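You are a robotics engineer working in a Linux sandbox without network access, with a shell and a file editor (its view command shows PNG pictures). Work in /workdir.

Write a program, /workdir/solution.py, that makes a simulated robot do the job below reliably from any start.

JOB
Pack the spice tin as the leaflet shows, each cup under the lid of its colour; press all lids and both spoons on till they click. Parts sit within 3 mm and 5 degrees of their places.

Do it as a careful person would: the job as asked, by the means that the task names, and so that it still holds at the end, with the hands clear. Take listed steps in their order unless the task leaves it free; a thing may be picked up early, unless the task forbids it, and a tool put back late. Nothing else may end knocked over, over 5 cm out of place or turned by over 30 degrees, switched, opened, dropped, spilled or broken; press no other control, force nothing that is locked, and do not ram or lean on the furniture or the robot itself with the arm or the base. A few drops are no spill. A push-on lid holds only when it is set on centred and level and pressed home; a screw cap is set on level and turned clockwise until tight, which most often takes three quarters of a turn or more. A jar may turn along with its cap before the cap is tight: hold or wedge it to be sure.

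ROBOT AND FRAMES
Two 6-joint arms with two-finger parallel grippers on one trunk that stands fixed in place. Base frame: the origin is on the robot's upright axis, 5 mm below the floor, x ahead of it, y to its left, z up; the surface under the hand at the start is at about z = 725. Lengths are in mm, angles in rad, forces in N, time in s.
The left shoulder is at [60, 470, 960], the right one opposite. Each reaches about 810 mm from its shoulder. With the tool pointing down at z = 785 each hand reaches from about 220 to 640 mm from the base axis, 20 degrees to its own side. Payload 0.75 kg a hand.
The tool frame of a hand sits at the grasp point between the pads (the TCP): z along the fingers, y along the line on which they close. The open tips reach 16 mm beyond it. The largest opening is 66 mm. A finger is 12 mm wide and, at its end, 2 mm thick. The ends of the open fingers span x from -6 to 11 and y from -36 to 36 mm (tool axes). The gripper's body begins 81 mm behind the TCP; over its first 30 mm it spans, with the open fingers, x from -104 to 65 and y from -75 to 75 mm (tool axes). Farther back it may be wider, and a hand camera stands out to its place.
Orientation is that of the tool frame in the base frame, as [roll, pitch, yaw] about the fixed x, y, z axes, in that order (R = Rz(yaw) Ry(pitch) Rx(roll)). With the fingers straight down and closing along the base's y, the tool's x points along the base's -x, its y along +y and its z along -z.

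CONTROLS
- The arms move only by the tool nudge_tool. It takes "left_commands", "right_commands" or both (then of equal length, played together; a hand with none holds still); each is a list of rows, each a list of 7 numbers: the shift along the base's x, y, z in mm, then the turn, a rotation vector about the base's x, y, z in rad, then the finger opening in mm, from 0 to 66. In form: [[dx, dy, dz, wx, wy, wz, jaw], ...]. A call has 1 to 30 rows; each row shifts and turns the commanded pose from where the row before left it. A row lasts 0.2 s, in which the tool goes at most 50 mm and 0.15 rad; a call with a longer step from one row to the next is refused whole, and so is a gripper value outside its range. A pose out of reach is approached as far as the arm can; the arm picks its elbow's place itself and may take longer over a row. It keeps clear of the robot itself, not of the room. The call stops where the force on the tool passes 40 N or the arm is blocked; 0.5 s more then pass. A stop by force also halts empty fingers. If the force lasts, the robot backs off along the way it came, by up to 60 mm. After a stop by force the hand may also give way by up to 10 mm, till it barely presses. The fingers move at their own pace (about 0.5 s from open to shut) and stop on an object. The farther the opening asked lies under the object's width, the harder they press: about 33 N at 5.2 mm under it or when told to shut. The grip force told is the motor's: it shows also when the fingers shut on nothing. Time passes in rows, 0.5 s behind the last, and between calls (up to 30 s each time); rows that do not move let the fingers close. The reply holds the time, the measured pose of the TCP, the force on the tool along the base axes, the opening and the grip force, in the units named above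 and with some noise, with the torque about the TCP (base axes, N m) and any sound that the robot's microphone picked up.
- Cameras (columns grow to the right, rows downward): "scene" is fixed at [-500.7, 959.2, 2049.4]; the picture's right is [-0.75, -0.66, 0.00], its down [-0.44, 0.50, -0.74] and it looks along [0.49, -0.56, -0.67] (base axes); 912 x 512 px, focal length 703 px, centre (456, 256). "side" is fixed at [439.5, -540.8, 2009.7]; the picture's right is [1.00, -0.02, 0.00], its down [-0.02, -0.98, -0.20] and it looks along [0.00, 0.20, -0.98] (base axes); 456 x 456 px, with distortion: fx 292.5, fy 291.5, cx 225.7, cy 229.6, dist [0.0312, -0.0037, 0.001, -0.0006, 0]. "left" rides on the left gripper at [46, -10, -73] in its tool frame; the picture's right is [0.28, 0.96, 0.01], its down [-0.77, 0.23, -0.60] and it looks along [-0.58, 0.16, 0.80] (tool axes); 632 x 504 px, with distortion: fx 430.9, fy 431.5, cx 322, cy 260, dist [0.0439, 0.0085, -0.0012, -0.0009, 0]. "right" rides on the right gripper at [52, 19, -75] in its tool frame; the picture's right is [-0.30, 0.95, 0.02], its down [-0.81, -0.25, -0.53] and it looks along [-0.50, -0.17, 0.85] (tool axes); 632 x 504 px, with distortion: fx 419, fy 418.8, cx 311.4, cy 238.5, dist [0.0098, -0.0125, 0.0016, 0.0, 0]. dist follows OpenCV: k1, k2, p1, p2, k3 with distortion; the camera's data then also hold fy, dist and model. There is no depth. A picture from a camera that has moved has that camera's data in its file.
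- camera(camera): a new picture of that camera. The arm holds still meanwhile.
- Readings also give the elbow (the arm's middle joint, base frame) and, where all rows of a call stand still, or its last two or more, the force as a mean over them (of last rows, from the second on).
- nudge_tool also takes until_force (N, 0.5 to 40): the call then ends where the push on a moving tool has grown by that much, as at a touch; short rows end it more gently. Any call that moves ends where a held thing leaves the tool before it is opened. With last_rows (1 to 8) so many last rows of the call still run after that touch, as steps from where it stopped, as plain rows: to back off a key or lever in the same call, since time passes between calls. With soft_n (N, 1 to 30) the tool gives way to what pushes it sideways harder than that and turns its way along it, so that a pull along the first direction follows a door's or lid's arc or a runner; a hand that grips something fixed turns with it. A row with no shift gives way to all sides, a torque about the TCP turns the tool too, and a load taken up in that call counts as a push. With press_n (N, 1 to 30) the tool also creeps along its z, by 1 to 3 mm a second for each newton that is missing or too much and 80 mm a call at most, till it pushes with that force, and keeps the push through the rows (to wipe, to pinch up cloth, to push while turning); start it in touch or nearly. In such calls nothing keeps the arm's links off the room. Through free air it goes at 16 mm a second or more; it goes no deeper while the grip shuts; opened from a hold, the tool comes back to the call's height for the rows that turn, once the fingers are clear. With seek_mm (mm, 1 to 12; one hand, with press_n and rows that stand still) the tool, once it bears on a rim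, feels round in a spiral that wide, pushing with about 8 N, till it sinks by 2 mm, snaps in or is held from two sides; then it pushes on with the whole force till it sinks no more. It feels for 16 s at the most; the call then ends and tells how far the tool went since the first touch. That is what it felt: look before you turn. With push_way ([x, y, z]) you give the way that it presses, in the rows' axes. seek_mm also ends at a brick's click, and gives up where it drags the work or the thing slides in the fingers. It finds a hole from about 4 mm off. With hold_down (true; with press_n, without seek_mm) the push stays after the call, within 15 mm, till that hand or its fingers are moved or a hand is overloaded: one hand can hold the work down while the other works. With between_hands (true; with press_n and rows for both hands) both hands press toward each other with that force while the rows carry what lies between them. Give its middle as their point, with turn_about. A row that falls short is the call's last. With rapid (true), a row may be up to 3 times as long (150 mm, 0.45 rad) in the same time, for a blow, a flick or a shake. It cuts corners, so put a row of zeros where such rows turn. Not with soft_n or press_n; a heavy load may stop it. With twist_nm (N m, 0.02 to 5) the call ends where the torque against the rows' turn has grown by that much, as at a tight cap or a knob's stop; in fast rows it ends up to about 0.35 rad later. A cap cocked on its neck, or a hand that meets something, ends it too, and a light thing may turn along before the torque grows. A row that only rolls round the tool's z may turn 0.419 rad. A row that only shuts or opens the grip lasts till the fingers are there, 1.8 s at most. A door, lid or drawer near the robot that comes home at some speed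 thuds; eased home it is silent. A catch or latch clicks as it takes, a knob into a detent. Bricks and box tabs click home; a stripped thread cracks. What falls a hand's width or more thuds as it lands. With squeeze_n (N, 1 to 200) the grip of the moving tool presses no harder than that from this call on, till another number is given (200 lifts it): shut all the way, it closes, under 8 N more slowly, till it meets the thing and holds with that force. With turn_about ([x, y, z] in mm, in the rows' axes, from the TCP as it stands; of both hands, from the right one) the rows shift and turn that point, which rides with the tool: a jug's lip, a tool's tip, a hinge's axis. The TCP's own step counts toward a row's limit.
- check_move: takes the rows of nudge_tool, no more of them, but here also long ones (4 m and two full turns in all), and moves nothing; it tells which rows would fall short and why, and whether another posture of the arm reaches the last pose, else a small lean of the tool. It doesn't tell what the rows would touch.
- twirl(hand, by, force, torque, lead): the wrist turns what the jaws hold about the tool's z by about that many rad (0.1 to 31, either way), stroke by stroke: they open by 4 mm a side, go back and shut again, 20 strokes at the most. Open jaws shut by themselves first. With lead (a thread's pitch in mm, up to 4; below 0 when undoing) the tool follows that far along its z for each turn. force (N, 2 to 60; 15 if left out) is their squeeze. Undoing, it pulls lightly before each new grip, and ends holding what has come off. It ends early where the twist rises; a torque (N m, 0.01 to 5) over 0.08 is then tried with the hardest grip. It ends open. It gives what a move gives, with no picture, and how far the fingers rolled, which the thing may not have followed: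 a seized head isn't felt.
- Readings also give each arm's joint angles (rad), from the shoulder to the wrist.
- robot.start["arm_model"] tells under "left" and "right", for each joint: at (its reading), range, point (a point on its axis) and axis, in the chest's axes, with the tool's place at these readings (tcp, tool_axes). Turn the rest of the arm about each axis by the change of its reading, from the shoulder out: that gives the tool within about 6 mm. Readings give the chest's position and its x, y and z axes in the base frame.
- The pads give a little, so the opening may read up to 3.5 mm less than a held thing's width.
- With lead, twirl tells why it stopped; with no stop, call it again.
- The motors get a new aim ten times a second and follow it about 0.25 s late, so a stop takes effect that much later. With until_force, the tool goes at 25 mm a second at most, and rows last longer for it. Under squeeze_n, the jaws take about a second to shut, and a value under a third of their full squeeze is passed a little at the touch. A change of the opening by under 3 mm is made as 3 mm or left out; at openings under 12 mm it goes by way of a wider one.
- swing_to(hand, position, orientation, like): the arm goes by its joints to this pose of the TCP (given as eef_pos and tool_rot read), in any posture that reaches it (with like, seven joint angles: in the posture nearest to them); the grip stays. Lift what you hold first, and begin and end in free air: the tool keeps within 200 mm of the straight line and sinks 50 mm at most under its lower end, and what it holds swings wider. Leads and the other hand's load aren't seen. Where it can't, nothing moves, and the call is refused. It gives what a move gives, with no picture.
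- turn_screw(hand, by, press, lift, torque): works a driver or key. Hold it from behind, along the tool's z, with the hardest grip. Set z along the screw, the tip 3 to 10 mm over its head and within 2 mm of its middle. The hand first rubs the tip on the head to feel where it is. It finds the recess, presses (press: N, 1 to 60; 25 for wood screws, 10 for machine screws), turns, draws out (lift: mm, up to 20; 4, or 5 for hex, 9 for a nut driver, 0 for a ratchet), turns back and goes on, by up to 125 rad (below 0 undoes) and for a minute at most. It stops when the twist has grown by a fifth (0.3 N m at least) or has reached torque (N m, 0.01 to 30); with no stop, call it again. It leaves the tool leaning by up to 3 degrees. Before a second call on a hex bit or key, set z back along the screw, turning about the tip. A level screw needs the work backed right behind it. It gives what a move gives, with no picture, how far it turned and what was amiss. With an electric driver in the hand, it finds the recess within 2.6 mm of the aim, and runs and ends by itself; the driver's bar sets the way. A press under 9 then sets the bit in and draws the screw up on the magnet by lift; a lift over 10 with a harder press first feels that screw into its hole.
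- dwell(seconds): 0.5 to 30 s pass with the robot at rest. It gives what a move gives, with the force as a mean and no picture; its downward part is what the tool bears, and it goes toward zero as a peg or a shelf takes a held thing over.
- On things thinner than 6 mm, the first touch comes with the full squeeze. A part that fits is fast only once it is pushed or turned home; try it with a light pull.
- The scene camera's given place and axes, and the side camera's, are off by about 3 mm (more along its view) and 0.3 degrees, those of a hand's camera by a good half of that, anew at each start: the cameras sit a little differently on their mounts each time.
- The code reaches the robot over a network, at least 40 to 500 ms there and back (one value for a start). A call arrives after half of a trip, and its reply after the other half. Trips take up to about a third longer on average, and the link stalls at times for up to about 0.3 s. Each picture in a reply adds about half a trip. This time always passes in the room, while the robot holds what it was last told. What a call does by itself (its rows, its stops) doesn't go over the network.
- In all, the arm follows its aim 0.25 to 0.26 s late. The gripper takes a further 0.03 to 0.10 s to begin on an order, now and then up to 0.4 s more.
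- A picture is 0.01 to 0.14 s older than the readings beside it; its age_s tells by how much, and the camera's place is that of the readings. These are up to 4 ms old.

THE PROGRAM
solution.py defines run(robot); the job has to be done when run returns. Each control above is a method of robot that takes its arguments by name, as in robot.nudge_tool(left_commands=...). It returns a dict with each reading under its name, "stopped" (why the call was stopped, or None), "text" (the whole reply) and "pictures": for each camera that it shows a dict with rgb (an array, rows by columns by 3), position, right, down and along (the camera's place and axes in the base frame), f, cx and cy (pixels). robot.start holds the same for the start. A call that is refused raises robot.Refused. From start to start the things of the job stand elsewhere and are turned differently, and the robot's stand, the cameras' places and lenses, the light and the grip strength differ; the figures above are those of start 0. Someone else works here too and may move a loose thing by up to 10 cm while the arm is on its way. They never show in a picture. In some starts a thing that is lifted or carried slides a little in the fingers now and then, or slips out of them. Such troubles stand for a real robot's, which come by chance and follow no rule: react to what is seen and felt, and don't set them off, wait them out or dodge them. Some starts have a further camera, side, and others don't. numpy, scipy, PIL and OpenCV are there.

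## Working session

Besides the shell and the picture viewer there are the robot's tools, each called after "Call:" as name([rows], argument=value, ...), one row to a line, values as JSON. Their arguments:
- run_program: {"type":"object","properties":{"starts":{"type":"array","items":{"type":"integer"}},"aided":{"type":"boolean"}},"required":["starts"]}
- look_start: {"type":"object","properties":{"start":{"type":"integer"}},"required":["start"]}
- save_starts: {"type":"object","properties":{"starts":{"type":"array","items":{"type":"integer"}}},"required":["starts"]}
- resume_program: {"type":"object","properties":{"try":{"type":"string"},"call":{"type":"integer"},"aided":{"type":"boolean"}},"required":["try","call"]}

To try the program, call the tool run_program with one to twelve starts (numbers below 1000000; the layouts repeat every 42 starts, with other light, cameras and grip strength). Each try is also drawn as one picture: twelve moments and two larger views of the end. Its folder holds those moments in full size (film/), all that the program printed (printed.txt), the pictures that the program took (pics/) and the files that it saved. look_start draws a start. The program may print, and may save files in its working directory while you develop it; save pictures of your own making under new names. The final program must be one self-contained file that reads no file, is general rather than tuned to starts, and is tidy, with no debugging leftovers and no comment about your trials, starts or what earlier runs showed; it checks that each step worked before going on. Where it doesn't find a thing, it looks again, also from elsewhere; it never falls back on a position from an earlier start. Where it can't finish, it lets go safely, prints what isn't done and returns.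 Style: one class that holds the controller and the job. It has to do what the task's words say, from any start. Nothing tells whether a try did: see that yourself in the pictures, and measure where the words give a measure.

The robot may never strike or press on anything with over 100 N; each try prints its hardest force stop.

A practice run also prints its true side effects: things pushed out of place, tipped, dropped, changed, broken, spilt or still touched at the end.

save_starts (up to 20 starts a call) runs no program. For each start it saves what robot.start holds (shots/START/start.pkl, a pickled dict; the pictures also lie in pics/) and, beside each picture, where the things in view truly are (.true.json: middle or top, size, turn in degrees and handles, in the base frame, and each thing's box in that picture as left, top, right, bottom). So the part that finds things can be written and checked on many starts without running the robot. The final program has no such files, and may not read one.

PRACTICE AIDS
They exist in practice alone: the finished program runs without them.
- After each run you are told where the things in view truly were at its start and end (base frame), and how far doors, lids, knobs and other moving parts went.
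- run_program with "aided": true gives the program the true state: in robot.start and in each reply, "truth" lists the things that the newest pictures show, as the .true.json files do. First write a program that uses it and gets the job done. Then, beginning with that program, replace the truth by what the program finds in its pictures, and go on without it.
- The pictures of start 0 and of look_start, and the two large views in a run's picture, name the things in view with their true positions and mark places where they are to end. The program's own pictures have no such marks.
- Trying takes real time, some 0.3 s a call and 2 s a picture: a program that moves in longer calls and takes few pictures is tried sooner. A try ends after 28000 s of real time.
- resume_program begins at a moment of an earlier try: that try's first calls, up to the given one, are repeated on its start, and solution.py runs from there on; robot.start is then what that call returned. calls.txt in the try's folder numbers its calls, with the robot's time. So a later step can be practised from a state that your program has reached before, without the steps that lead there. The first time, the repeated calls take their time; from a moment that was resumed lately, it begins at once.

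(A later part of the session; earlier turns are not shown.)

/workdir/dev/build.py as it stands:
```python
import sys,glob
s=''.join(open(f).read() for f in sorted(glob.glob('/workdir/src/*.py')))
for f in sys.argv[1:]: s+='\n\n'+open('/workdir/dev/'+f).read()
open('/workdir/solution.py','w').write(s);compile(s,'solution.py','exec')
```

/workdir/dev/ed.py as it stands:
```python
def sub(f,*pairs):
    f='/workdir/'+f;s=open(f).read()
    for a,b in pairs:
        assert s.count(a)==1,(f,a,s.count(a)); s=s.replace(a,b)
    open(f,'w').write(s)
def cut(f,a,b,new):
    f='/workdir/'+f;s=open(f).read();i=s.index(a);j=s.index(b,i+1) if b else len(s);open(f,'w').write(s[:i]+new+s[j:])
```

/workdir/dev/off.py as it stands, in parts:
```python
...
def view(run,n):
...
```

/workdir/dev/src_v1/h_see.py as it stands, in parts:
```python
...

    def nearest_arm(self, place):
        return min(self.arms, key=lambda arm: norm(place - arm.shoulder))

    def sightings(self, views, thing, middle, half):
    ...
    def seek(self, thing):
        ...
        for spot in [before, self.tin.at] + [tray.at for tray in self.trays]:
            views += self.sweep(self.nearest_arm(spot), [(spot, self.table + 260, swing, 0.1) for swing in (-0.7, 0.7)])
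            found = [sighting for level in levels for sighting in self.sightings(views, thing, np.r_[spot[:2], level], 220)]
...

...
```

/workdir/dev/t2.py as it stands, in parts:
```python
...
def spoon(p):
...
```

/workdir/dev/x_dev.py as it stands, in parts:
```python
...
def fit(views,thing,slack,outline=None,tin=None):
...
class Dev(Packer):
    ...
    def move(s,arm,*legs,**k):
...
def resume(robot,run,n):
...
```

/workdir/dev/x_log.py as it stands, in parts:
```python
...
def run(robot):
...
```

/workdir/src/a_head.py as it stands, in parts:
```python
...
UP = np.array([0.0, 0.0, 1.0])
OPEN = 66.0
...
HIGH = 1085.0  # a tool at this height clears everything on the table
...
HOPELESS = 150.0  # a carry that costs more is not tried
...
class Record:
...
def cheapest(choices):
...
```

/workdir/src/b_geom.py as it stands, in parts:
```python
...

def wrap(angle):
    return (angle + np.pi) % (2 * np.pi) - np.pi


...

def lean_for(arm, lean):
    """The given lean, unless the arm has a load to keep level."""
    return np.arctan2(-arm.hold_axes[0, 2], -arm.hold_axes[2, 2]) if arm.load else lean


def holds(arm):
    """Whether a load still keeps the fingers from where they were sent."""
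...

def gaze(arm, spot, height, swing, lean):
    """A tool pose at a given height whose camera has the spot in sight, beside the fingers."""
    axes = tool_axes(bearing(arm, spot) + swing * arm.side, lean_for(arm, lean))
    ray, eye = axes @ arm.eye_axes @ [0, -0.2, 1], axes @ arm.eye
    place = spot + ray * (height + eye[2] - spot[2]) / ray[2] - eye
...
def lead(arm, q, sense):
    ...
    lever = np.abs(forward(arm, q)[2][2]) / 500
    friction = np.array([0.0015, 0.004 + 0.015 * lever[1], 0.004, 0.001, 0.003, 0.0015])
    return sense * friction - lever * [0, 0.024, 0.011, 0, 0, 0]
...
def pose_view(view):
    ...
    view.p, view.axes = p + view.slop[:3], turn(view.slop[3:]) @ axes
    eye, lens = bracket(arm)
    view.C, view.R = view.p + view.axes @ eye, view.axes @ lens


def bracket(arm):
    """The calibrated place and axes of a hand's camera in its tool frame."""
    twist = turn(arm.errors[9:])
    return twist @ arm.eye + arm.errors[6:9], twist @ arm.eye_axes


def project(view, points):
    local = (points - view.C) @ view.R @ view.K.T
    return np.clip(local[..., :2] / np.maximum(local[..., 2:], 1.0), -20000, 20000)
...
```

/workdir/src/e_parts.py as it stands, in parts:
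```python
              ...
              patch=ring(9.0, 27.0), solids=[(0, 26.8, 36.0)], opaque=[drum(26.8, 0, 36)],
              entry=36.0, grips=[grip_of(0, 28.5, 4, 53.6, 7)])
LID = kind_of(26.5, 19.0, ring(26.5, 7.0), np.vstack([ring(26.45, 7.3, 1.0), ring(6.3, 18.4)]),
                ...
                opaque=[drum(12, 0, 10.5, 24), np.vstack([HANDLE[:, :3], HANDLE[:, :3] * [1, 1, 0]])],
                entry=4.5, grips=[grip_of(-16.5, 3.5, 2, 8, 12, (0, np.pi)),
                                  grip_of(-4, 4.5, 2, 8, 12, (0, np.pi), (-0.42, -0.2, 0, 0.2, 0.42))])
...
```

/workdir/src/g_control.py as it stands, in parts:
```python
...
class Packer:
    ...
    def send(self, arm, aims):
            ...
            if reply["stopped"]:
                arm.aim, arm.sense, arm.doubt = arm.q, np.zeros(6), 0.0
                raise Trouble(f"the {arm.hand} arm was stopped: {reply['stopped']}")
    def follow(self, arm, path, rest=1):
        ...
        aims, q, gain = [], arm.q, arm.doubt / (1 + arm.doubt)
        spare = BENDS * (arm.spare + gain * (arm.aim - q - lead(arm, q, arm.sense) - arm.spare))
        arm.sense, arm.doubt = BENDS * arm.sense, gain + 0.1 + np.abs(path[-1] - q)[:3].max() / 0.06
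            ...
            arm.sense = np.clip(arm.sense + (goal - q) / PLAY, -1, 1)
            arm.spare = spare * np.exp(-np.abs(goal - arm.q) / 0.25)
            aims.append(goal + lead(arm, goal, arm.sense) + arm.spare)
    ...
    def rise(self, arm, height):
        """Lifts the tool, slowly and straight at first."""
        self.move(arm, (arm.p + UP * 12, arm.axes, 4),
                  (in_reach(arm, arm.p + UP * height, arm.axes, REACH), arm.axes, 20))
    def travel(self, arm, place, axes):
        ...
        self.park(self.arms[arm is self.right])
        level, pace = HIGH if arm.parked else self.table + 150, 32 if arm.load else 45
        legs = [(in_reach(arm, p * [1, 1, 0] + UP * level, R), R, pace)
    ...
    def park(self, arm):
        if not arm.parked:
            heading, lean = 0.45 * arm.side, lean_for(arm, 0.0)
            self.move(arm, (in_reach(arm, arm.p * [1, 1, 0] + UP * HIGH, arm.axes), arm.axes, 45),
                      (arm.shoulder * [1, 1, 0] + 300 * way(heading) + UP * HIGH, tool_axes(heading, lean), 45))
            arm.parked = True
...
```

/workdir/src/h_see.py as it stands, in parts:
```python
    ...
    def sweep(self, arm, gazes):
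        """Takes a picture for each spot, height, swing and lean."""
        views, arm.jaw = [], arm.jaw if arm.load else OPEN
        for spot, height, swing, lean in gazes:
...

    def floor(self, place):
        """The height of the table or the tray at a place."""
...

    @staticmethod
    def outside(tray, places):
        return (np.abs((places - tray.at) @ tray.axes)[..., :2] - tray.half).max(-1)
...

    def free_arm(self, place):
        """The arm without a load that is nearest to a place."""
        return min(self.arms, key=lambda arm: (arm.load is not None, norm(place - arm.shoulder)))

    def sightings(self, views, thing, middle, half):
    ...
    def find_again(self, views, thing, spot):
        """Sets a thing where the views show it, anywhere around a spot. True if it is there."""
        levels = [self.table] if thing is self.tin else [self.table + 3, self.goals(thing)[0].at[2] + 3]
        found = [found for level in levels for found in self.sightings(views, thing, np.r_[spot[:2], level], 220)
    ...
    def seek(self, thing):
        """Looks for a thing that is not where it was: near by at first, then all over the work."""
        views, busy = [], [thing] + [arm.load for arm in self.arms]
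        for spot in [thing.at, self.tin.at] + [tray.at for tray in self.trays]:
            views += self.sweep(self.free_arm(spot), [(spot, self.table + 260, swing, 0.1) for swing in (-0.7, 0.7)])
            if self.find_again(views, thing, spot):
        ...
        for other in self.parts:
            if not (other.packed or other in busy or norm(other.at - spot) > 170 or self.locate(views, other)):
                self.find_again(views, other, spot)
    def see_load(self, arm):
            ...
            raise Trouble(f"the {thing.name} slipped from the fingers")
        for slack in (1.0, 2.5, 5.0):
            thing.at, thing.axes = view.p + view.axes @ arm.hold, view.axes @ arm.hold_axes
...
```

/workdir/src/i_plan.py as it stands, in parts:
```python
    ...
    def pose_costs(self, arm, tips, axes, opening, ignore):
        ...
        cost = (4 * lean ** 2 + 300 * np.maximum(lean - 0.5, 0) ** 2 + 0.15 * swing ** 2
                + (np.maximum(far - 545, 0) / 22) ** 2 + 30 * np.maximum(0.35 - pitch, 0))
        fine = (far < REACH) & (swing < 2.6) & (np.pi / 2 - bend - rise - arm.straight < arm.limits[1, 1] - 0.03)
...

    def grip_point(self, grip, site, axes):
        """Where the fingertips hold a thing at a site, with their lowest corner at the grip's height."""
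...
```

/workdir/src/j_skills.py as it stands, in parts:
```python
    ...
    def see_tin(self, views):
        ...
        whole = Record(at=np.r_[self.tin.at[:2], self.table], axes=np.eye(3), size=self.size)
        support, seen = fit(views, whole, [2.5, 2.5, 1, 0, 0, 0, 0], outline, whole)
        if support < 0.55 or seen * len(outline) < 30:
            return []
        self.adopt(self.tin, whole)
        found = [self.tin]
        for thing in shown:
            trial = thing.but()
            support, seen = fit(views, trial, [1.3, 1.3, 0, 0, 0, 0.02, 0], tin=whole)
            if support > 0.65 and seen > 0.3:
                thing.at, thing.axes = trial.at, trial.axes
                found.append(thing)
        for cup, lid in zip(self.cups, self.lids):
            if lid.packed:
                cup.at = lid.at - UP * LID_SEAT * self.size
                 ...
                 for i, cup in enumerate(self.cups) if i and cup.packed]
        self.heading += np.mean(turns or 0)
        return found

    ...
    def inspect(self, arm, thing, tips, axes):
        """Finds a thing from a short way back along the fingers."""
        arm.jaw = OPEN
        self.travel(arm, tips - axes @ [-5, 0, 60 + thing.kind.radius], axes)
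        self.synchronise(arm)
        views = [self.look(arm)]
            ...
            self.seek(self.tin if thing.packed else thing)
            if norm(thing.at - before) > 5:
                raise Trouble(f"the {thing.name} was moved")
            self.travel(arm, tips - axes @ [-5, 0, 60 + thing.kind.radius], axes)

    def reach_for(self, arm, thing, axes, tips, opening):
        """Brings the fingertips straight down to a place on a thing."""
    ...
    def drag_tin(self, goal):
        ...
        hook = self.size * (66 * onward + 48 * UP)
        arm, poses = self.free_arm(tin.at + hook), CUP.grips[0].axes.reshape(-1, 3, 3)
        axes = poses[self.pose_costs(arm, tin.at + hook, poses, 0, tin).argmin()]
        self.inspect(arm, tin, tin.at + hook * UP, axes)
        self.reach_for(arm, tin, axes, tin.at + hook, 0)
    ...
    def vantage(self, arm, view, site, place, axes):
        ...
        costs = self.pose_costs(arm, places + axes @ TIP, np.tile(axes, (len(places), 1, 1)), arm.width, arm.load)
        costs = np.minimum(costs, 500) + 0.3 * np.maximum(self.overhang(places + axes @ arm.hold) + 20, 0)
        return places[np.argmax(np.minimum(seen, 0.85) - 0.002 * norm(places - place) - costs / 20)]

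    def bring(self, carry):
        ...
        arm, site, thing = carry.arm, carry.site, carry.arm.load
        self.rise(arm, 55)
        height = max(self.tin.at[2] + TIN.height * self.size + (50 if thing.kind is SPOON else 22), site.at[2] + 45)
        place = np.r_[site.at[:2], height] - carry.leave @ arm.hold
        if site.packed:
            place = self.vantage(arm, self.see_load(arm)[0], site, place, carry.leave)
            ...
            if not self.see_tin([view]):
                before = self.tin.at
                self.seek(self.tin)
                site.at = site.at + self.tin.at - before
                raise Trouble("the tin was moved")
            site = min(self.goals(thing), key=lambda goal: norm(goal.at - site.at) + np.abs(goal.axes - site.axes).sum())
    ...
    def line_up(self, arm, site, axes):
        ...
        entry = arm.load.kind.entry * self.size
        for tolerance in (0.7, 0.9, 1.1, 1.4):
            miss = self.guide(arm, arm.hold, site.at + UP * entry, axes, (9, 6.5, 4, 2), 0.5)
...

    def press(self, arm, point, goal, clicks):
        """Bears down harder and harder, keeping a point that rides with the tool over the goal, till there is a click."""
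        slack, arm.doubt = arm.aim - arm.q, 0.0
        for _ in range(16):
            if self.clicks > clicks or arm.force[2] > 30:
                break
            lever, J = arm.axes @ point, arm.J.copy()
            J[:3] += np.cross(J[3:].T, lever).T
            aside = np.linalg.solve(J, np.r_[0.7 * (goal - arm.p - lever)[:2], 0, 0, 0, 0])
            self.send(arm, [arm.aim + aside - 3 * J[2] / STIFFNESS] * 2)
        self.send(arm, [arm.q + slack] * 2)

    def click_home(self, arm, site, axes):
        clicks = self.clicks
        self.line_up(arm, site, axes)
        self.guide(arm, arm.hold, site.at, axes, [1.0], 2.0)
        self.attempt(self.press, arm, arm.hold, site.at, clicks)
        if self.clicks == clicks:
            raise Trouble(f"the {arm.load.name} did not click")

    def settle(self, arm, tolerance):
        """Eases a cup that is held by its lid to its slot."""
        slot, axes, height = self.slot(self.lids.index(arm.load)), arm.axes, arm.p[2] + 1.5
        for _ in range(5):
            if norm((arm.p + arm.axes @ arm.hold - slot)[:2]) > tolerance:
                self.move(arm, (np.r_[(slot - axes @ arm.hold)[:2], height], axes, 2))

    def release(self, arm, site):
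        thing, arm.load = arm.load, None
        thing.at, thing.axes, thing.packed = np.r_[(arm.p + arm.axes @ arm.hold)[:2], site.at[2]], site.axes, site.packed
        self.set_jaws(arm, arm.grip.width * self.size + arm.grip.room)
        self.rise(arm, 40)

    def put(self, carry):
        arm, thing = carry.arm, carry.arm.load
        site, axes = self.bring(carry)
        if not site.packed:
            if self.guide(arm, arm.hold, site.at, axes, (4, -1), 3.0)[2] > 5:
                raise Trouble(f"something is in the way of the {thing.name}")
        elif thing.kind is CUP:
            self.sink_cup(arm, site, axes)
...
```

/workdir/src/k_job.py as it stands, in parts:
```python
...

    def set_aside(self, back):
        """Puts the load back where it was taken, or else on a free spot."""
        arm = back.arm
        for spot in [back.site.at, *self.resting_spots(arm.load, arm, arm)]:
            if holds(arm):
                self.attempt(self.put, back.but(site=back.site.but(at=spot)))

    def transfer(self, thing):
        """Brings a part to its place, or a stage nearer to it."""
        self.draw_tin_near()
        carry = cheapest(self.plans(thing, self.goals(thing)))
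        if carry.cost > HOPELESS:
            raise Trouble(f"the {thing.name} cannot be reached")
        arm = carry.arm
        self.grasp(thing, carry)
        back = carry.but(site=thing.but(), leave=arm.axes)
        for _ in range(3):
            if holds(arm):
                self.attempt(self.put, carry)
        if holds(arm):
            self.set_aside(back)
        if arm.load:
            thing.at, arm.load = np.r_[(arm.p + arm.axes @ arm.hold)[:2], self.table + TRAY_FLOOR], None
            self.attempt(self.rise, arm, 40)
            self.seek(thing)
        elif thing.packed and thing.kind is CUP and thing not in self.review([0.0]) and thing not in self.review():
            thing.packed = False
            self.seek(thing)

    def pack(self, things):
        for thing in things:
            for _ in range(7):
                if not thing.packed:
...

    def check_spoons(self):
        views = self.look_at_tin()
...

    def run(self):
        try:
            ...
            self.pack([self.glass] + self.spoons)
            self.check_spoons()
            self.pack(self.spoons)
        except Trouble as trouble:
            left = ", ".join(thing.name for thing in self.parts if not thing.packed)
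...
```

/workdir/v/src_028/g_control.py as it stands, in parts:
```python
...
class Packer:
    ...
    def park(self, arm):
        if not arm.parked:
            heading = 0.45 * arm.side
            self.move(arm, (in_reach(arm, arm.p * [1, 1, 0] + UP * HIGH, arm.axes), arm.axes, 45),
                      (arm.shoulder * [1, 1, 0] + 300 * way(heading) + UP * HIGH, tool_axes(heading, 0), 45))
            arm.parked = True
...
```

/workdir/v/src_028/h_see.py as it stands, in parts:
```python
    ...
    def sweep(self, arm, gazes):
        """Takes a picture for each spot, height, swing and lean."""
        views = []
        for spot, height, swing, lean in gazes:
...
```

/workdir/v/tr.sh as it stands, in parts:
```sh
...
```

```bash
cd /workdir && rm -rf dev/src_v2 && cp -r src dev/src_v2 && cat > /tmp/e1.py <<'E'
exec(open('/workdir/dev/ed.py').read())
sub('src/b_geom.py',
 ("np.array([0.0015, 0.004 + 0.015 * lever[1], 0.004, 0.001, 0.003, 0.0015])","np.array([0.0025, 0.004 + 0.015 * lever[1], 0.004, 0.002, 0.003, 0.0015])"),
 ('''def lean_for(arm, lean):
    """The given lean, unless the arm has a load to keep level."""
    return np.arctan2(-arm.hold_axes[0, 2], -arm.hold_axes[2, 2]) if arm.load else lean


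''',''),
 ("lean_for(arm, lean))\n    ray","lean)\n    ray"),
 ('''def gaze(''','''def load_place(arm):
    return arm.p + arm.axes @ arm.hold


def gaze('''))
sub('src/g_control.py',
 ("arm.aim, arm.sense, arm.doubt = arm.q, np.zeros(6), 0.0","arm.aim, arm.sense, arm.doubt = arm.q + lead(arm, arm.q, 0), np.zeros(6), 3.0"),
 ("spare = BENDS * (arm.spare + gain * (arm.aim - q - lead(arm, q, arm.sense) - arm.spare))","spare = arm.spare + gain * (arm.aim - q - lead(arm, q, arm.sense) - arm.spare)"),
 ("np.exp(-np.abs(goal - arm.q) / 0.25)","np.exp(-np.abs(goal - arm.q) / (0.05 + 0.2 * BENDS))"),
 ("(arm.p + UP * 12, arm.axes, 4)","(arm.p + UP * min(height, 12), arm.axes, 4)"),
 ("level, pace = HIGH if arm.parked else self.table + 150, 32 if arm.load else 45",
  "level, pace = (self.table + 90, 32) if arm.load else (HIGH if arm.parked else self.table + 150, 45)"),
 ("heading, lean = 0.45 * arm.side, lean_for(arm, 0.0)","heading = 0.45 * arm.side"),
 ("tool_axes(heading, lean), 45))","tool_axes(heading, 0), 45))"))
sub('src/e_parts.py',("grip_of(0, 28.5, 4, 53.6, 7)","grip_of(0, 25.5, 4, 53.6, 7)"),("grip_of(-16.5, 3.5,","grip_of(-16.5, 2.2,"))
sub('src/i_plan.py',("+ (np.maximum(far - 545, 0) / 22) ** 2 + 30","+ (np.maximum(far - 545, 0) / 22) ** 2 + (np.maximum(far - 570, 0) / 6) ** 2 + 30"),
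 ('''    def grip_point(''','''    def best_poke(self, place, thing):
        """The arm and the axes with which shut fingertips best get to a place on a thing."""
        poses = CUP.grips[0].axes.reshape(-1, 3, 3)
        costs = np.array([self.pose_costs(arm, place, poses, 0, thing) for arm in self.arms])
        arm, pose = np.unravel_index(costs.argmin(), costs.shape)
        return self.arms[arm], poses[pose]

    def grip_point('''))
sub('src/h_see.py',("views, arm.jaw = [], arm.jaw if arm.load else OPEN","views, arm.jaw = [], OPEN"),
 ('''    def free_arm(self, place):
        """The arm without a load that is nearest to a place."""
        return min(self.arms, key=lambda arm: (arm.load is not None, norm(place - arm.shoulder)))
''','''    def nearest_arm(self, place):
        return min(self.arms, key=lambda arm: norm(place - arm.shoulder))
'''),
 ("levels = [self.table] if thing is self.tin else [self.table + 3, self.goals(thing)[0].at[2] + 3]",
  "levels = [self.table] if thing is self.tin else [self.table + 3, max(self.goals(thing)[0].at[2] + 2, self.table + 39)]"),
 ("views, busy = [], [thing] + [arm.load for arm in self.arms]","views = []"),
 ("self.free_arm(spot)","self.nearest_arm(spot)"),("other in busy","other is thing"))
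cut('src/h_see.py',"        for slack in (1.0, 2.5, 5.0):",None,'''        eye, lens = bracket(arm)
        trials = [thing.but(at=arm.hold - slide * view.axes[2], axes=arm.hold_axes) for slide in (0, 0, 4, 8)]
        for doubt, trial in enumerate(trials):
            slack = np.array([1.3, 0.7, 1.5, 0.015, 0.04, 0.015, 0]) * (2 if doubt else 1)
            trial.cost = 0.02 * doubt - fit([view.but(C=eye, R=lens)], trial, slack)[0]
        best = cheapest(trials)
        if best.cost < -0.5:
            arm.hold, arm.hold_axes = best.at, best.axes
        for piece in thing.kind.opaque:
            hide(view, view.p + (arm.hold + thing.size * piece @ arm.hold_axes.T) @ view.axes.T, 4)
        return view, best.cost < -0.5
''')
f='src/j_skills.py'
cut(f,"        support, seen = fit(views, whole,","        for cup, lid in zip(self.cups, self.lids):\n            if lid.packed:",
'''        support, seen = fit(views, whole, [2.5, 2.5, 1, 0, 0, 0, 0], outline, whole)
        found = {}
        for thing in shown:
            trial = thing.but(at=thing.at + whole.at - self.tin.at)
            if np.greater(fit(views, trial, [1.5, 1.5, 0, 0, 0, 0.02, 0], tin=whole), (0.65, 0.3)).all():
                found[thing] = trial
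        if shown[0] not in found and (support < (0.55 if len(found) < 2 else 0.42) or seen * len(outline) < 30):
            return []
        for thing, trial in [(self.tin, whole), *found.items()]:
            self.adopt(thing, trial)
''')
sub(f,("        self.heading += np.mean(turns or 0)\n        return found","        self.heading += np.mean(turns or 0)\n        return [self.tin, *found]"),
 ('''            if norm(thing.at - before) > 5:
                raise Trouble(f"the {thing.name} was moved")
            self.travel(arm, tips - axes @ [-5, 0, 60 + thing.kind.radius], axes)
''','''            if norm(thing.at - before) > 5:
                raise Trouble(f"the {thing.name} was moved")
            self.travel(arm, place, axes)
        return views
'''),
 ('''        arm.jaw = OPEN
        self.travel(arm, tips - axes @ [-5, 0, 60 + thing.kind.radius], axes)
''','''        place, arm.jaw = tips - axes @ [-5, 0, 60 + thing.kind.radius], OPEN
        self.travel(arm, place, axes)
'''),
 ('''        arm, poses = self.free_arm(tin.at + hook), CUP.grips[0].axes.reshape(-1, 3, 3)
        axes = poses[self.pose_costs(arm, tin.at + hook, poses, 0, tin).argmin()]
''','''        arm, axes = self.best_poke(tin.at + hook, tin)
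'''),
 ("0.3 * np.maximum(self.overhang(places + axes @ arm.hold) + 20, 0)\n","0.3 * np.maximum(self.overhang(places + axes @ arm.hold) + 20, 0)\n        costs += 10 * (norm(places - arm.p) < 30)\n"),
 ("        self.rise(arm, 55)\n",""),
 ("        place = np.r_[site.at[:2], height] - carry.leave @ arm.hold\n","        self.rise(arm, height - load_place(arm)[2])\n        place = np.r_[site.at[:2], height] - carry.leave @ arm.hold\n"),
 ('''                before = self.tin.at
                self.seek(self.tin)
                site.at = site.at + self.tin.at - before
                raise Trouble("the tin was moved")''','''                raise Trouble("the tin is not where it was")'''),
 ("(0.7, 0.9, 1.1, 1.4)","(0.8, 1.0, 1.3, 2.0)"))
cut(f,"    def press(",None,'''    def press(self, arm, point, goal, clicks):
        """Bears down harder and harder, keeping a point that rides with the tool over the goal, till there is a click."""
        slack, arm.doubt = arm.aim - arm.q, 0.0
        for _ in range(18):
            if self.clicks > clicks or arm.force[2] > 32:
                break
            lever, J = arm.axes @ point, arm.J.copy()
            J[:3] += np.cross(J[3:].T, lever).T
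            aside = np.linalg.solve(J, np.r_[0.6 * excess((goal - arm.p - lever)[:2], 0.6), 0, 0, 0, 0])
            push = np.r_[0.7 * excess(arm.force[:2], 10), -3]
            self.send(arm, [arm.aim + aside + push @ J[:3] / STIFFNESS] * 2)
        self.send(arm, [arm.q + slack] * 2)

    def settle(self, arm, tolerance):
        """Lifts a cup that is held by its lid just off the floor and eases it to its slot."""
        slot, axes, floor = self.slot(self.lids.index(arm.load)), arm.axes, arm.p[2]
        for _ in range(5):
            self.move(arm, (np.r_[(slot - axes @ arm.hold)[:2], floor + 1.8], axes, 2))
            if arm.p[2] > floor + 0.5 and norm((load_place(arm) - slot)[:2]) < tolerance:
                break

    def release(self, arm, site):
        thing, arm.load = arm.load, None
        thing.at, thing.axes, thing.packed = np.r_[load_place(arm)[:2], site.at[2]], site.axes, site.packed
        self.set_jaws(arm, arm.grip.width * self.size + arm.grip.room)
        self.rise(arm, 40)

    def push_in(self, spoon, clicks):
        """Presses with shut fingertips on the middle of a spoon that lies loose in its clip."""
        top = UP * (SPOON.height * self.size + 2)
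        arm, axes = self.best_poke(spoon.at + top, spoon)
        self.see_tin(self.inspect(arm, spoon, spoon.at + top, axes))
        clip = self.goals(spoon)[0]
        if norm((spoon.at - clip.at)[:2]) > 2.2:
            raise Trouble(f"the {spoon.name} lies off its place")
        lowest_edge = axes[:, 0] * np.clip(-50 * axes[2, 0], -5, 5)
        self.reach_for(arm, spoon, axes, clip.at + top - lowest_edge, 0)
        self.attempt(self.press, arm, TIP, clip.at - lowest_edge, clicks)
        self.rise(arm, 40)

    def click_home(self, arm, site, axes):
        """Sets a lid or a spoon on its site and presses it till it clicks."""
        thing, clicks = arm.load, self.clicks
        self.line_up(arm, site, axes)
        self.guide(arm, arm.hold, site.at, axes, [1.0], 2.0)
        if thing.kind is SPOON:
            self.release(arm, site.but(packed=False))
            if self.clicks == clicks:
                self.attempt(self.push_in, thing, clicks)
        else:
            self.attempt(self.press, arm, arm.hold, site.at, clicks)
        if self.clicks == clicks:
            raise Trouble(f"the {thing.name} did not click")
        thing.packed = True

    def put(self, carry):
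        arm, thing = carry.arm, carry.arm.load
        site, axes = self.bring(carry)
        if not site.packed:
            if self.guide(arm, arm.hold, site.at, axes, (4, -1), 3.0)[2] > 7:
                raise Trouble(f"something is in the way of the {thing.name}")
        elif thing.kind is CUP:
            self.sink_cup(arm, site, axes)
        else:
            self.click_home(arm, site, axes)
            if thing.kind is LID:
                self.attempt(self.settle, arm, 1.2)
        if arm.load:
            self.release(arm, site)
''')
sub('src/b_geom.py',('''def wrap(''','''def excess(vector, limit):
    """What a vector has beyond a given length."""
    return vector * (1 - limit / max(norm(vector), limit))


def wrap('''))
f='src/k_job.py'
cut(f,"    def set_aside(","    def pack(",'''    def set_aside(self, back):
        """Puts the load back where it was taken, or else on a free spot, or else on whatever is under it."""
        arm = back.arm
        for spot in [back.site.at, *self.resting_spots(arm.load, arm, arm)]:
            if holds(arm):
                self.attempt(self.put, back.but(site=back.site.but(at=spot)))
        site = back.site.but(at=np.r_[load_place(arm)[:2], self.table])
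        if holds(arm):
            self.attempt(self.guide, arm, arm.hold, site.at, arm.axes, range(120, -1, -4), 3.0)
        if arm.load:
            self.release(arm, site)

    def transfer(self, thing):
        """Brings a part to its place, or a stage nearer to it."""
        self.draw_tin_near()
        carry = cheapest(self.plans(thing, self.goals(thing)))
        if carry.cost > HOPELESS:
            raise Trouble(f"the {thing.name} cannot be reached")
        self.grasp(thing, carry)
        back = carry.but(site=thing.but(), leave=carry.arm.axes)
        for _ in range(3):
            if holds(carry.arm):
                self.attempt(self.put, carry)
        if carry.arm.load:
            self.set_aside(back)
            self.review()
            self.seek(thing)
        elif thing.packed and thing.kind is CUP and thing not in self.review([0.0]) and thing not in self.review():
            thing.packed = False
            self.seek(thing)

''')
cut(f,"    def check_spoons(","    def run(self)","")
sub(f,("            self.check_spoons()\n            self.pack(self.spoons)\n",""),("self.free_arm(","self.nearest_arm("))
E
python /tmp/e1.py && grep -n "free_arm\|lean_for\|self.floor" src/*.py dev/x_*.py dev/off.py dev/t6.py | cut -c1-120; python dev/build.py x_dev.py x_log.py; cat dev/t6.py | head -30
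```

```text
exec(open('/workdir/dev/off.py').read())
def dry(P):
    o=[]
    for t in P.cups+P.lids+[P.glass]+P.spoons:
        s=''
        for _ in range(3):
            c=cheapest(P.plans(t,P.goals(t)));s+='%s%.0f/%.0f/%.0f'%(c.arm.hand[0]+'B'*(c.grip is not t.kind.grips[0]),c.cost,100*np.arccos(-c.take[2,2]),stretch(c.arm,P.grip_point(c.grip,c.site,c.leave)-c.leave@TIP,c.leave))
            t.at,t.axes,t.packed=c.site.at,c.site.axes,c.site.packed
            if t.packed: break
            s+='>'
        o.append(s)
    print('  ',*o[:7]);print('  ',*o[7:14]);print('  ',*o[14:])
def prepared(st):
    P=surveyed(st)
    if not hasattr(P,'area'):
        import os
        if not os.path.exists(f'/workdir/v/tr{st}.pkl'):
            V,T=views_of(P,f'029_start{st}')
            for t in P.trays: t.at[2]=P.table;fit_tray(V,t)
            pickle.dump(([(t.at,t.half) for t in P.trays],work_area(V,P.tin.at,P.trays)),open(f'/workdir/v/tr{st}.pkl','wb'))
        tr,P.area=pickle.load(open(f'/workdir/v/tr{st}.pkl','rb'))
        for t,(a,h) in zip(P.trays,tr): t.at,t.half=a,h
    return P
if __name__=='__main__':
  ims=[]
  for st in map(int,sys.argv[1:]):
    P=prepared(st);d=lambda:np.round([norm((P.tin.at-a.shoulder)[:2]) for a in P.arms]);d0=d();p=P.place_for_tin();s=p-P.tin.at;P.tin.at=p
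    t=time.time();P.choose_heading();print(st,d0,s[:2].round(),d(),'heading',round(np.degrees(P.heading)),round(time.time()-t));ims.append(chart(P,str(st)));dry(P)
  sheet(ims,3)
```

```bash
cd /workdir && python - <<'E'
exec(open('/workdir/dev/ed.py').read())
cut('src/h_see.py',"    def floor(self","    @staticmethod\n    def outside","")
E
ls runs/041_start11/state_* | sed 's/.*state_//' | sort -n | tr '\n' ' '; cat > dev/x_t.py <<'E'
def run(robot):
    P=resume(robot,'041_start11',604)
    P.pack(P.spoons)
E
tail -c 900 runs/041_start11/printed.txt
```

```text
66.pkl 95.pkl 123.pkl 152.pkl 186.pkl 215.pkl 244.pkl 277.pkl 307.pkl 339.pkl 377.pkl 411.pkl 440.pkl 485.pkl 514.pkl 572.pkl 604.pkl 622.pkl 654.pkl 672.pkl 782.pkl 793.pkl 800.pkl 895.pkl 1001.pkl 1090.pkl m after the stop); the commanded pose is now the measured one'}

 T 706 left arm was stopped: stopped in row 2 (left hand): the force on t

 T 706 first spoon did not click

 T 734 first spoon did not click

 T 773 first spoon did not click
782 fi l2/24 >; 793 fi l2/24 >; 
 T 793 fingers missed the first spoon
  seek 796 800 first spoon [ 28.2 -82.8  -0.4]
800 fi l2/24 >; 
 T 800 first spoon was moved

 T 834 first spoon could not be lined up

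 T 860 first spoon could not be lined up

 T 886 first spoon could not be lined up
895 fi l2/24 >; 
 T 936 first spoon did not click

 T 967 first spoon did not click

 T 992 first spoon could not be lined up
1001 fi l2/24 >; 
 T 1034 first spoon did not click

 T 1056 first spoon did not click

 T 1081 first spoon could not be lined up
1090 fi l2/24 >; Stopped because the first spoon could not be lined up. Not packed: first spoon.
END 1092 2083.0
```

```bash
cd /workdir && python dev/build.py x_dev.py x_log.py x_t.py
```

```text
(no output)
```

Call:
resume_program(try="041_start11", call=604, aided=true)

```text
start 11: the program ran to its end; ended at 1421 s after 119 calls; force stops 0; side effects: none; picture: runs/045_start11/film.png
truly, at the start (base frame, mm): round spice tin middle [294.0, -59.0, 755.0], turned 109.0 degrees; salt cup middle [499.0, -338.0, 747.0], turned 110.0 degrees; turmeric cup middle [341.0, -355.0, 747.0], turned -119.0 degrees; mustard cup middle [392.0, -217.0, 747.0], turned -127.0 degrees; chilli cup middle [339.0, -277.0, 747.0], turned -56.0 degrees; cardamom cup middle [426.0, -285.0, 747.0], turned 114.0 degrees; masala cup middle [477.0, -240.0, 747.0], turned 60.0 degrees; cumin cup middle [437.0, -370.0, 747.0], turned -138.0 degrees; white cup lid middle [292.0, 386.0, 739.0], turned 35.0 degrees; yellow cup lid middle [364.0, 394.0, 739.0], turned 96.0 degrees; black cup lid middle [333.0, 335.0, 739.0], turned -75.0 degrees; red cup lid middle [211.0, 378.0, 739.0], turned -145.0 degrees; green cup lid middle [242.0, 442.0, 739.0], turned -129.0 degrees; orange cup lid middle [315.0, 454.0, 739.0], turned 119.0 degrees; brown cup lid middle [272.0, 312.0, 739.0], turned 148.0 degrees; glass tin lid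 middle [340.0, 163.0, 747.0], turned -146.0 degrees
truly, at the end (base frame, mm): round spice tin middle [295.0, -59.0, 755.0], turned 109.0 degrees; salt cup middle [295.0, -58.0, 747.0], turned 155.0 degrees; turmeric cup middle [238.0, -61.0, 747.0], turned -134.0 degrees; mustard cup middle [269.0, -110.0, 747.0], turned -96.0 degrees; chilli cup middle [326.0, -107.0, 747.0], turned 34.0 degrees; cardamom cup middle [353.0, -56.0, 747.0], turned 85.0 degrees; masala cup middle [323.0, -8.0, 747.0], turned 108.0 degrees; cumin cup middle [265.0, -10.0, 747.0], turned -33.0 degrees; white cup lid middle [295.0, -58.0, 771.0], turned -84.0 degrees; yellow cup lid middle [238.0, -61.0, 771.0], turned 31.0 degrees; black cup lid middle [269.0, -110.0, 771.0], turned 151.0 degrees; red cup lid middle [326.0, -107.0, 771.0], turned -42.0 degrees; green cup lid middle [353.0, -56.0, 771.0], turned 36.0 degrees; orange cup lid middle [323.0, -8.0, 771.0], turned 45.0 degrees; brown cup lid middle [265.0, -10.0, 771.0], turned 118.0 degrees; glass tin lid middle [295.0, -59.0, 793.0], turned -178.0 degrees
622 se l7/42 >; 656 se l2/6 ok; 675 fi l9/48 >; 723 fi l3/24 ok;
```

View /workdir/runs/045_start11/film.png

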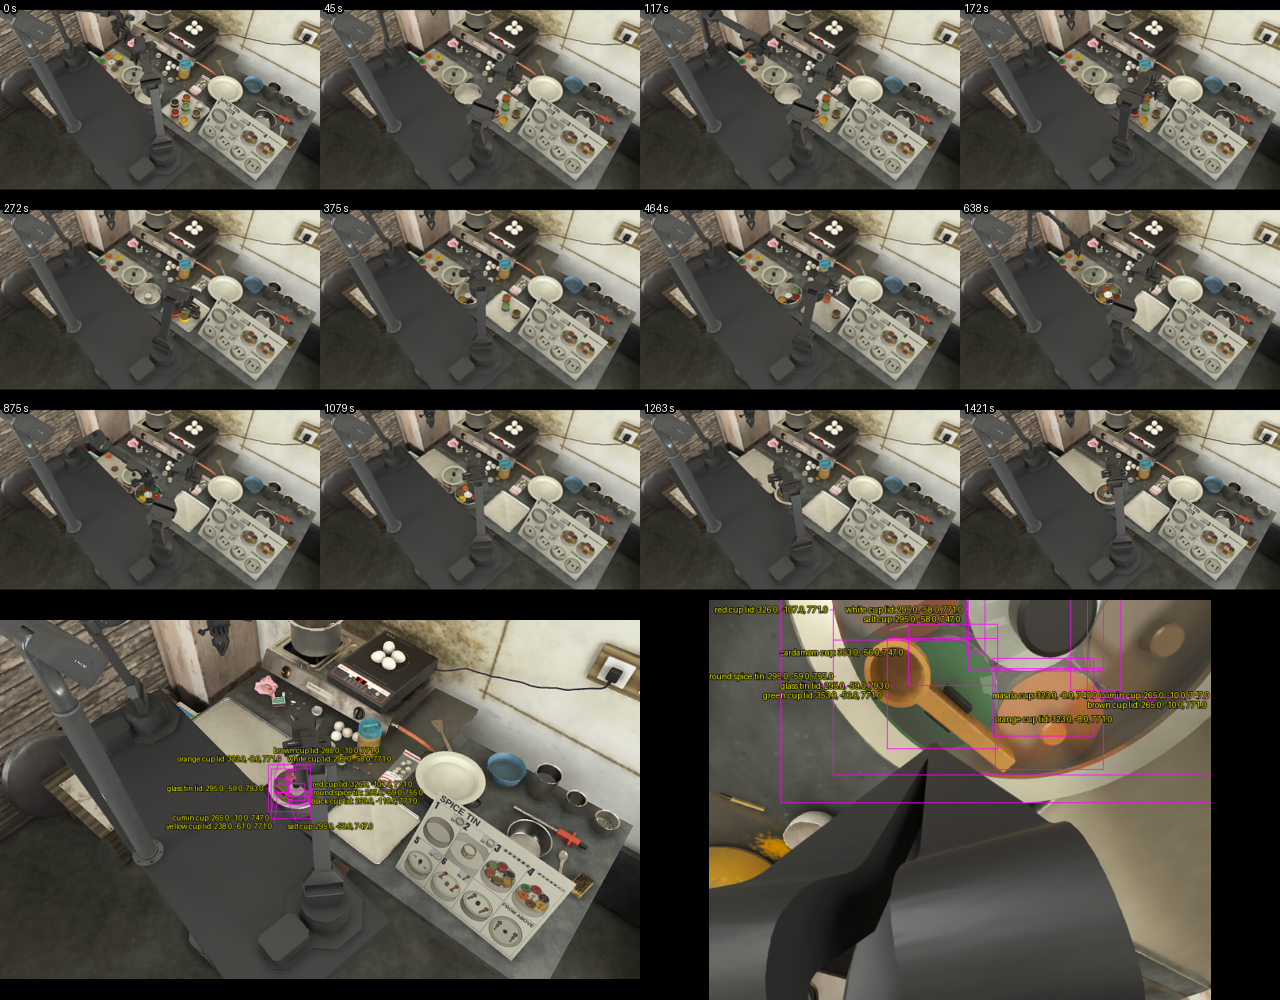

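```bash
cd /workdir; bash v/tr.sh 045_start11 604 730 100 | grep -v goal
```

```text
 604 TRANSFER second spoon
 612 GUIDE [ 0.1 0.2 -0.6] to [0] calls 4
 616 HOLD second spoon w 7.0 [-0.4 3. -2.1] [ 11. -21. -5.5]
 618 GUIDE [ 3.5 -2.4 14.4] to [12.] calls 1
 620 GUIDE [0.5 0.7 0.2] to [-1] calls 2
 622 TRANSFER second spoon
 630 GUIDE [ 0.2 -1.7 1.1] to [0] calls 4
 633 HOLD second spoon w 7.0 [-0.4 0.1 -0.5] [ 2.5 11.6 -1.3]
 635 HOLD second spoon w 7.0 [ 0.1 -0. -0.2] [ 1.4 3.6 -0.5]
 635 SEE [299.1 -59. 725.6] head 182.0 ti gl [1.2 1. 0.3 0.9 0.7 0.2 0.4]
 637 GUIDE [ 0. -1.1 19.9] to [16.7] calls 1
 641 GUIDE [-0.1 -0.4 2. ] to [2] calls 4
 642 GUIDE [ 0.3 -0.9 1.6] to [1.] calls 1
 648 SEE [298.4 -57.7 726. ] head 182.0 ti gl [1.2 1. 0.3 0.9 0.7 0.2 0.4]
 652 GUIDE [ 0.8 1.3 -0.5] to [0] calls 3
 652 PRESS0 [ 0.8 1.3 12.5] F [3.4 0.6 5.7]
 653 PRESS [-0.1 -0.2 10.7] F [3.5 0.1 7.6] 0.0 None
 ! 654 {'heard': 'snap'}
 654 PRESS [-0.2 -1. 9.5] F [-9.5 0.1 5.8] 0.0 snap
 655 PRESS [-0.1 -1.1 9.4] F [11.3 1.8 10.7] 0.0 None
 656 TRANSFER first spoon
 665 GUIDE [-0.2 1. -0.4] to [0] calls 4
 669 HOLD first spoon w 7.2 [ 0.2 2.8 -2.7] [16. 41. 46.2]
 671 GUIDE [ 0.2 0.1 12.6] to [12.] calls 1
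 673 GUIDE [-0.5 0.7 1.5] to [-1] calls 2
 675 TRANSFER first spoon
 684 GUIDE [ 0.2 0.2 -0.2] to [0] calls 4
 687 HOLD first spoon w 7.0 [ 0.2 0. -0.6] [ 3.3 3.1 -1.6]
 689 HOLD first spoon w 7.0 [ 0.5 -0.3 -0.9] [ 5.4 9.2 -3.4]
 689 SEE [299.3 -58.9 725.4] head 182.0 ti gl [1.2 1. 0.3 0.9 0.7 0.2 0.4]
 691 GUIDE [ 0.5 -1.3 18.3] to [16.7] calls 1
 695 GUIDE [ 0.2 -0.8 4. ] to [2] calls 4
 700 GUIDE [-0.9 0.7 0.7] to [2] calls 4
 705 GUIDE [-0.6 1.1 0.7] to [2] calls 4
 706 GUIDE [-0.3 0.5 3.6] to [1.] calls 1
 712 SEE [298.8 -57.2 726. ] head 182.0 ti gl [1.2 1. 0.3 0.9 0.7 0.2 0.4]
 715 GUIDE [-0.1 0. 0.5] to [0] calls 2
 715 PRESS0 [-0.1 0. 13.4] F [4.1 0.6 5.6]
 716 PRESS [-0.6 -0.5 10.7] F [-0.1 0.5 6.2] 0.0 None
 717 PRESS [-0.5 -0.3 10.5] F [10.4 0.6 12.1] 0.0 None
 718 PRESS [-0.3 -0.2 10.5] F [ 3.2 0.2 12.1] 0.0 None
 719 PRESS [-0.2 -0.2 10.5] F [ 5.2 1.2 15.5] 0.0 None
 720 PRESS [-0.2 -0.2 10.4] F [ 6.7 1.4 18.1] 0.0 None
 ! 721 {'heard': 'snap'}
 721 PRESS [-0.3 -0.6 9.7] F [ 1.4 0.3 16.6] 0.0 snap
 722 PRESS [-0.2 -0.5 9.6] F [ 9.7 1.1 10.9] 0.0 None
```

```bash
cd /workdir && python dev/build.py x_dev.py x_log.py && df -h /workdir | tail -1
```

```text
/dev/vda        252G  6.0G   76G   8% /
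```

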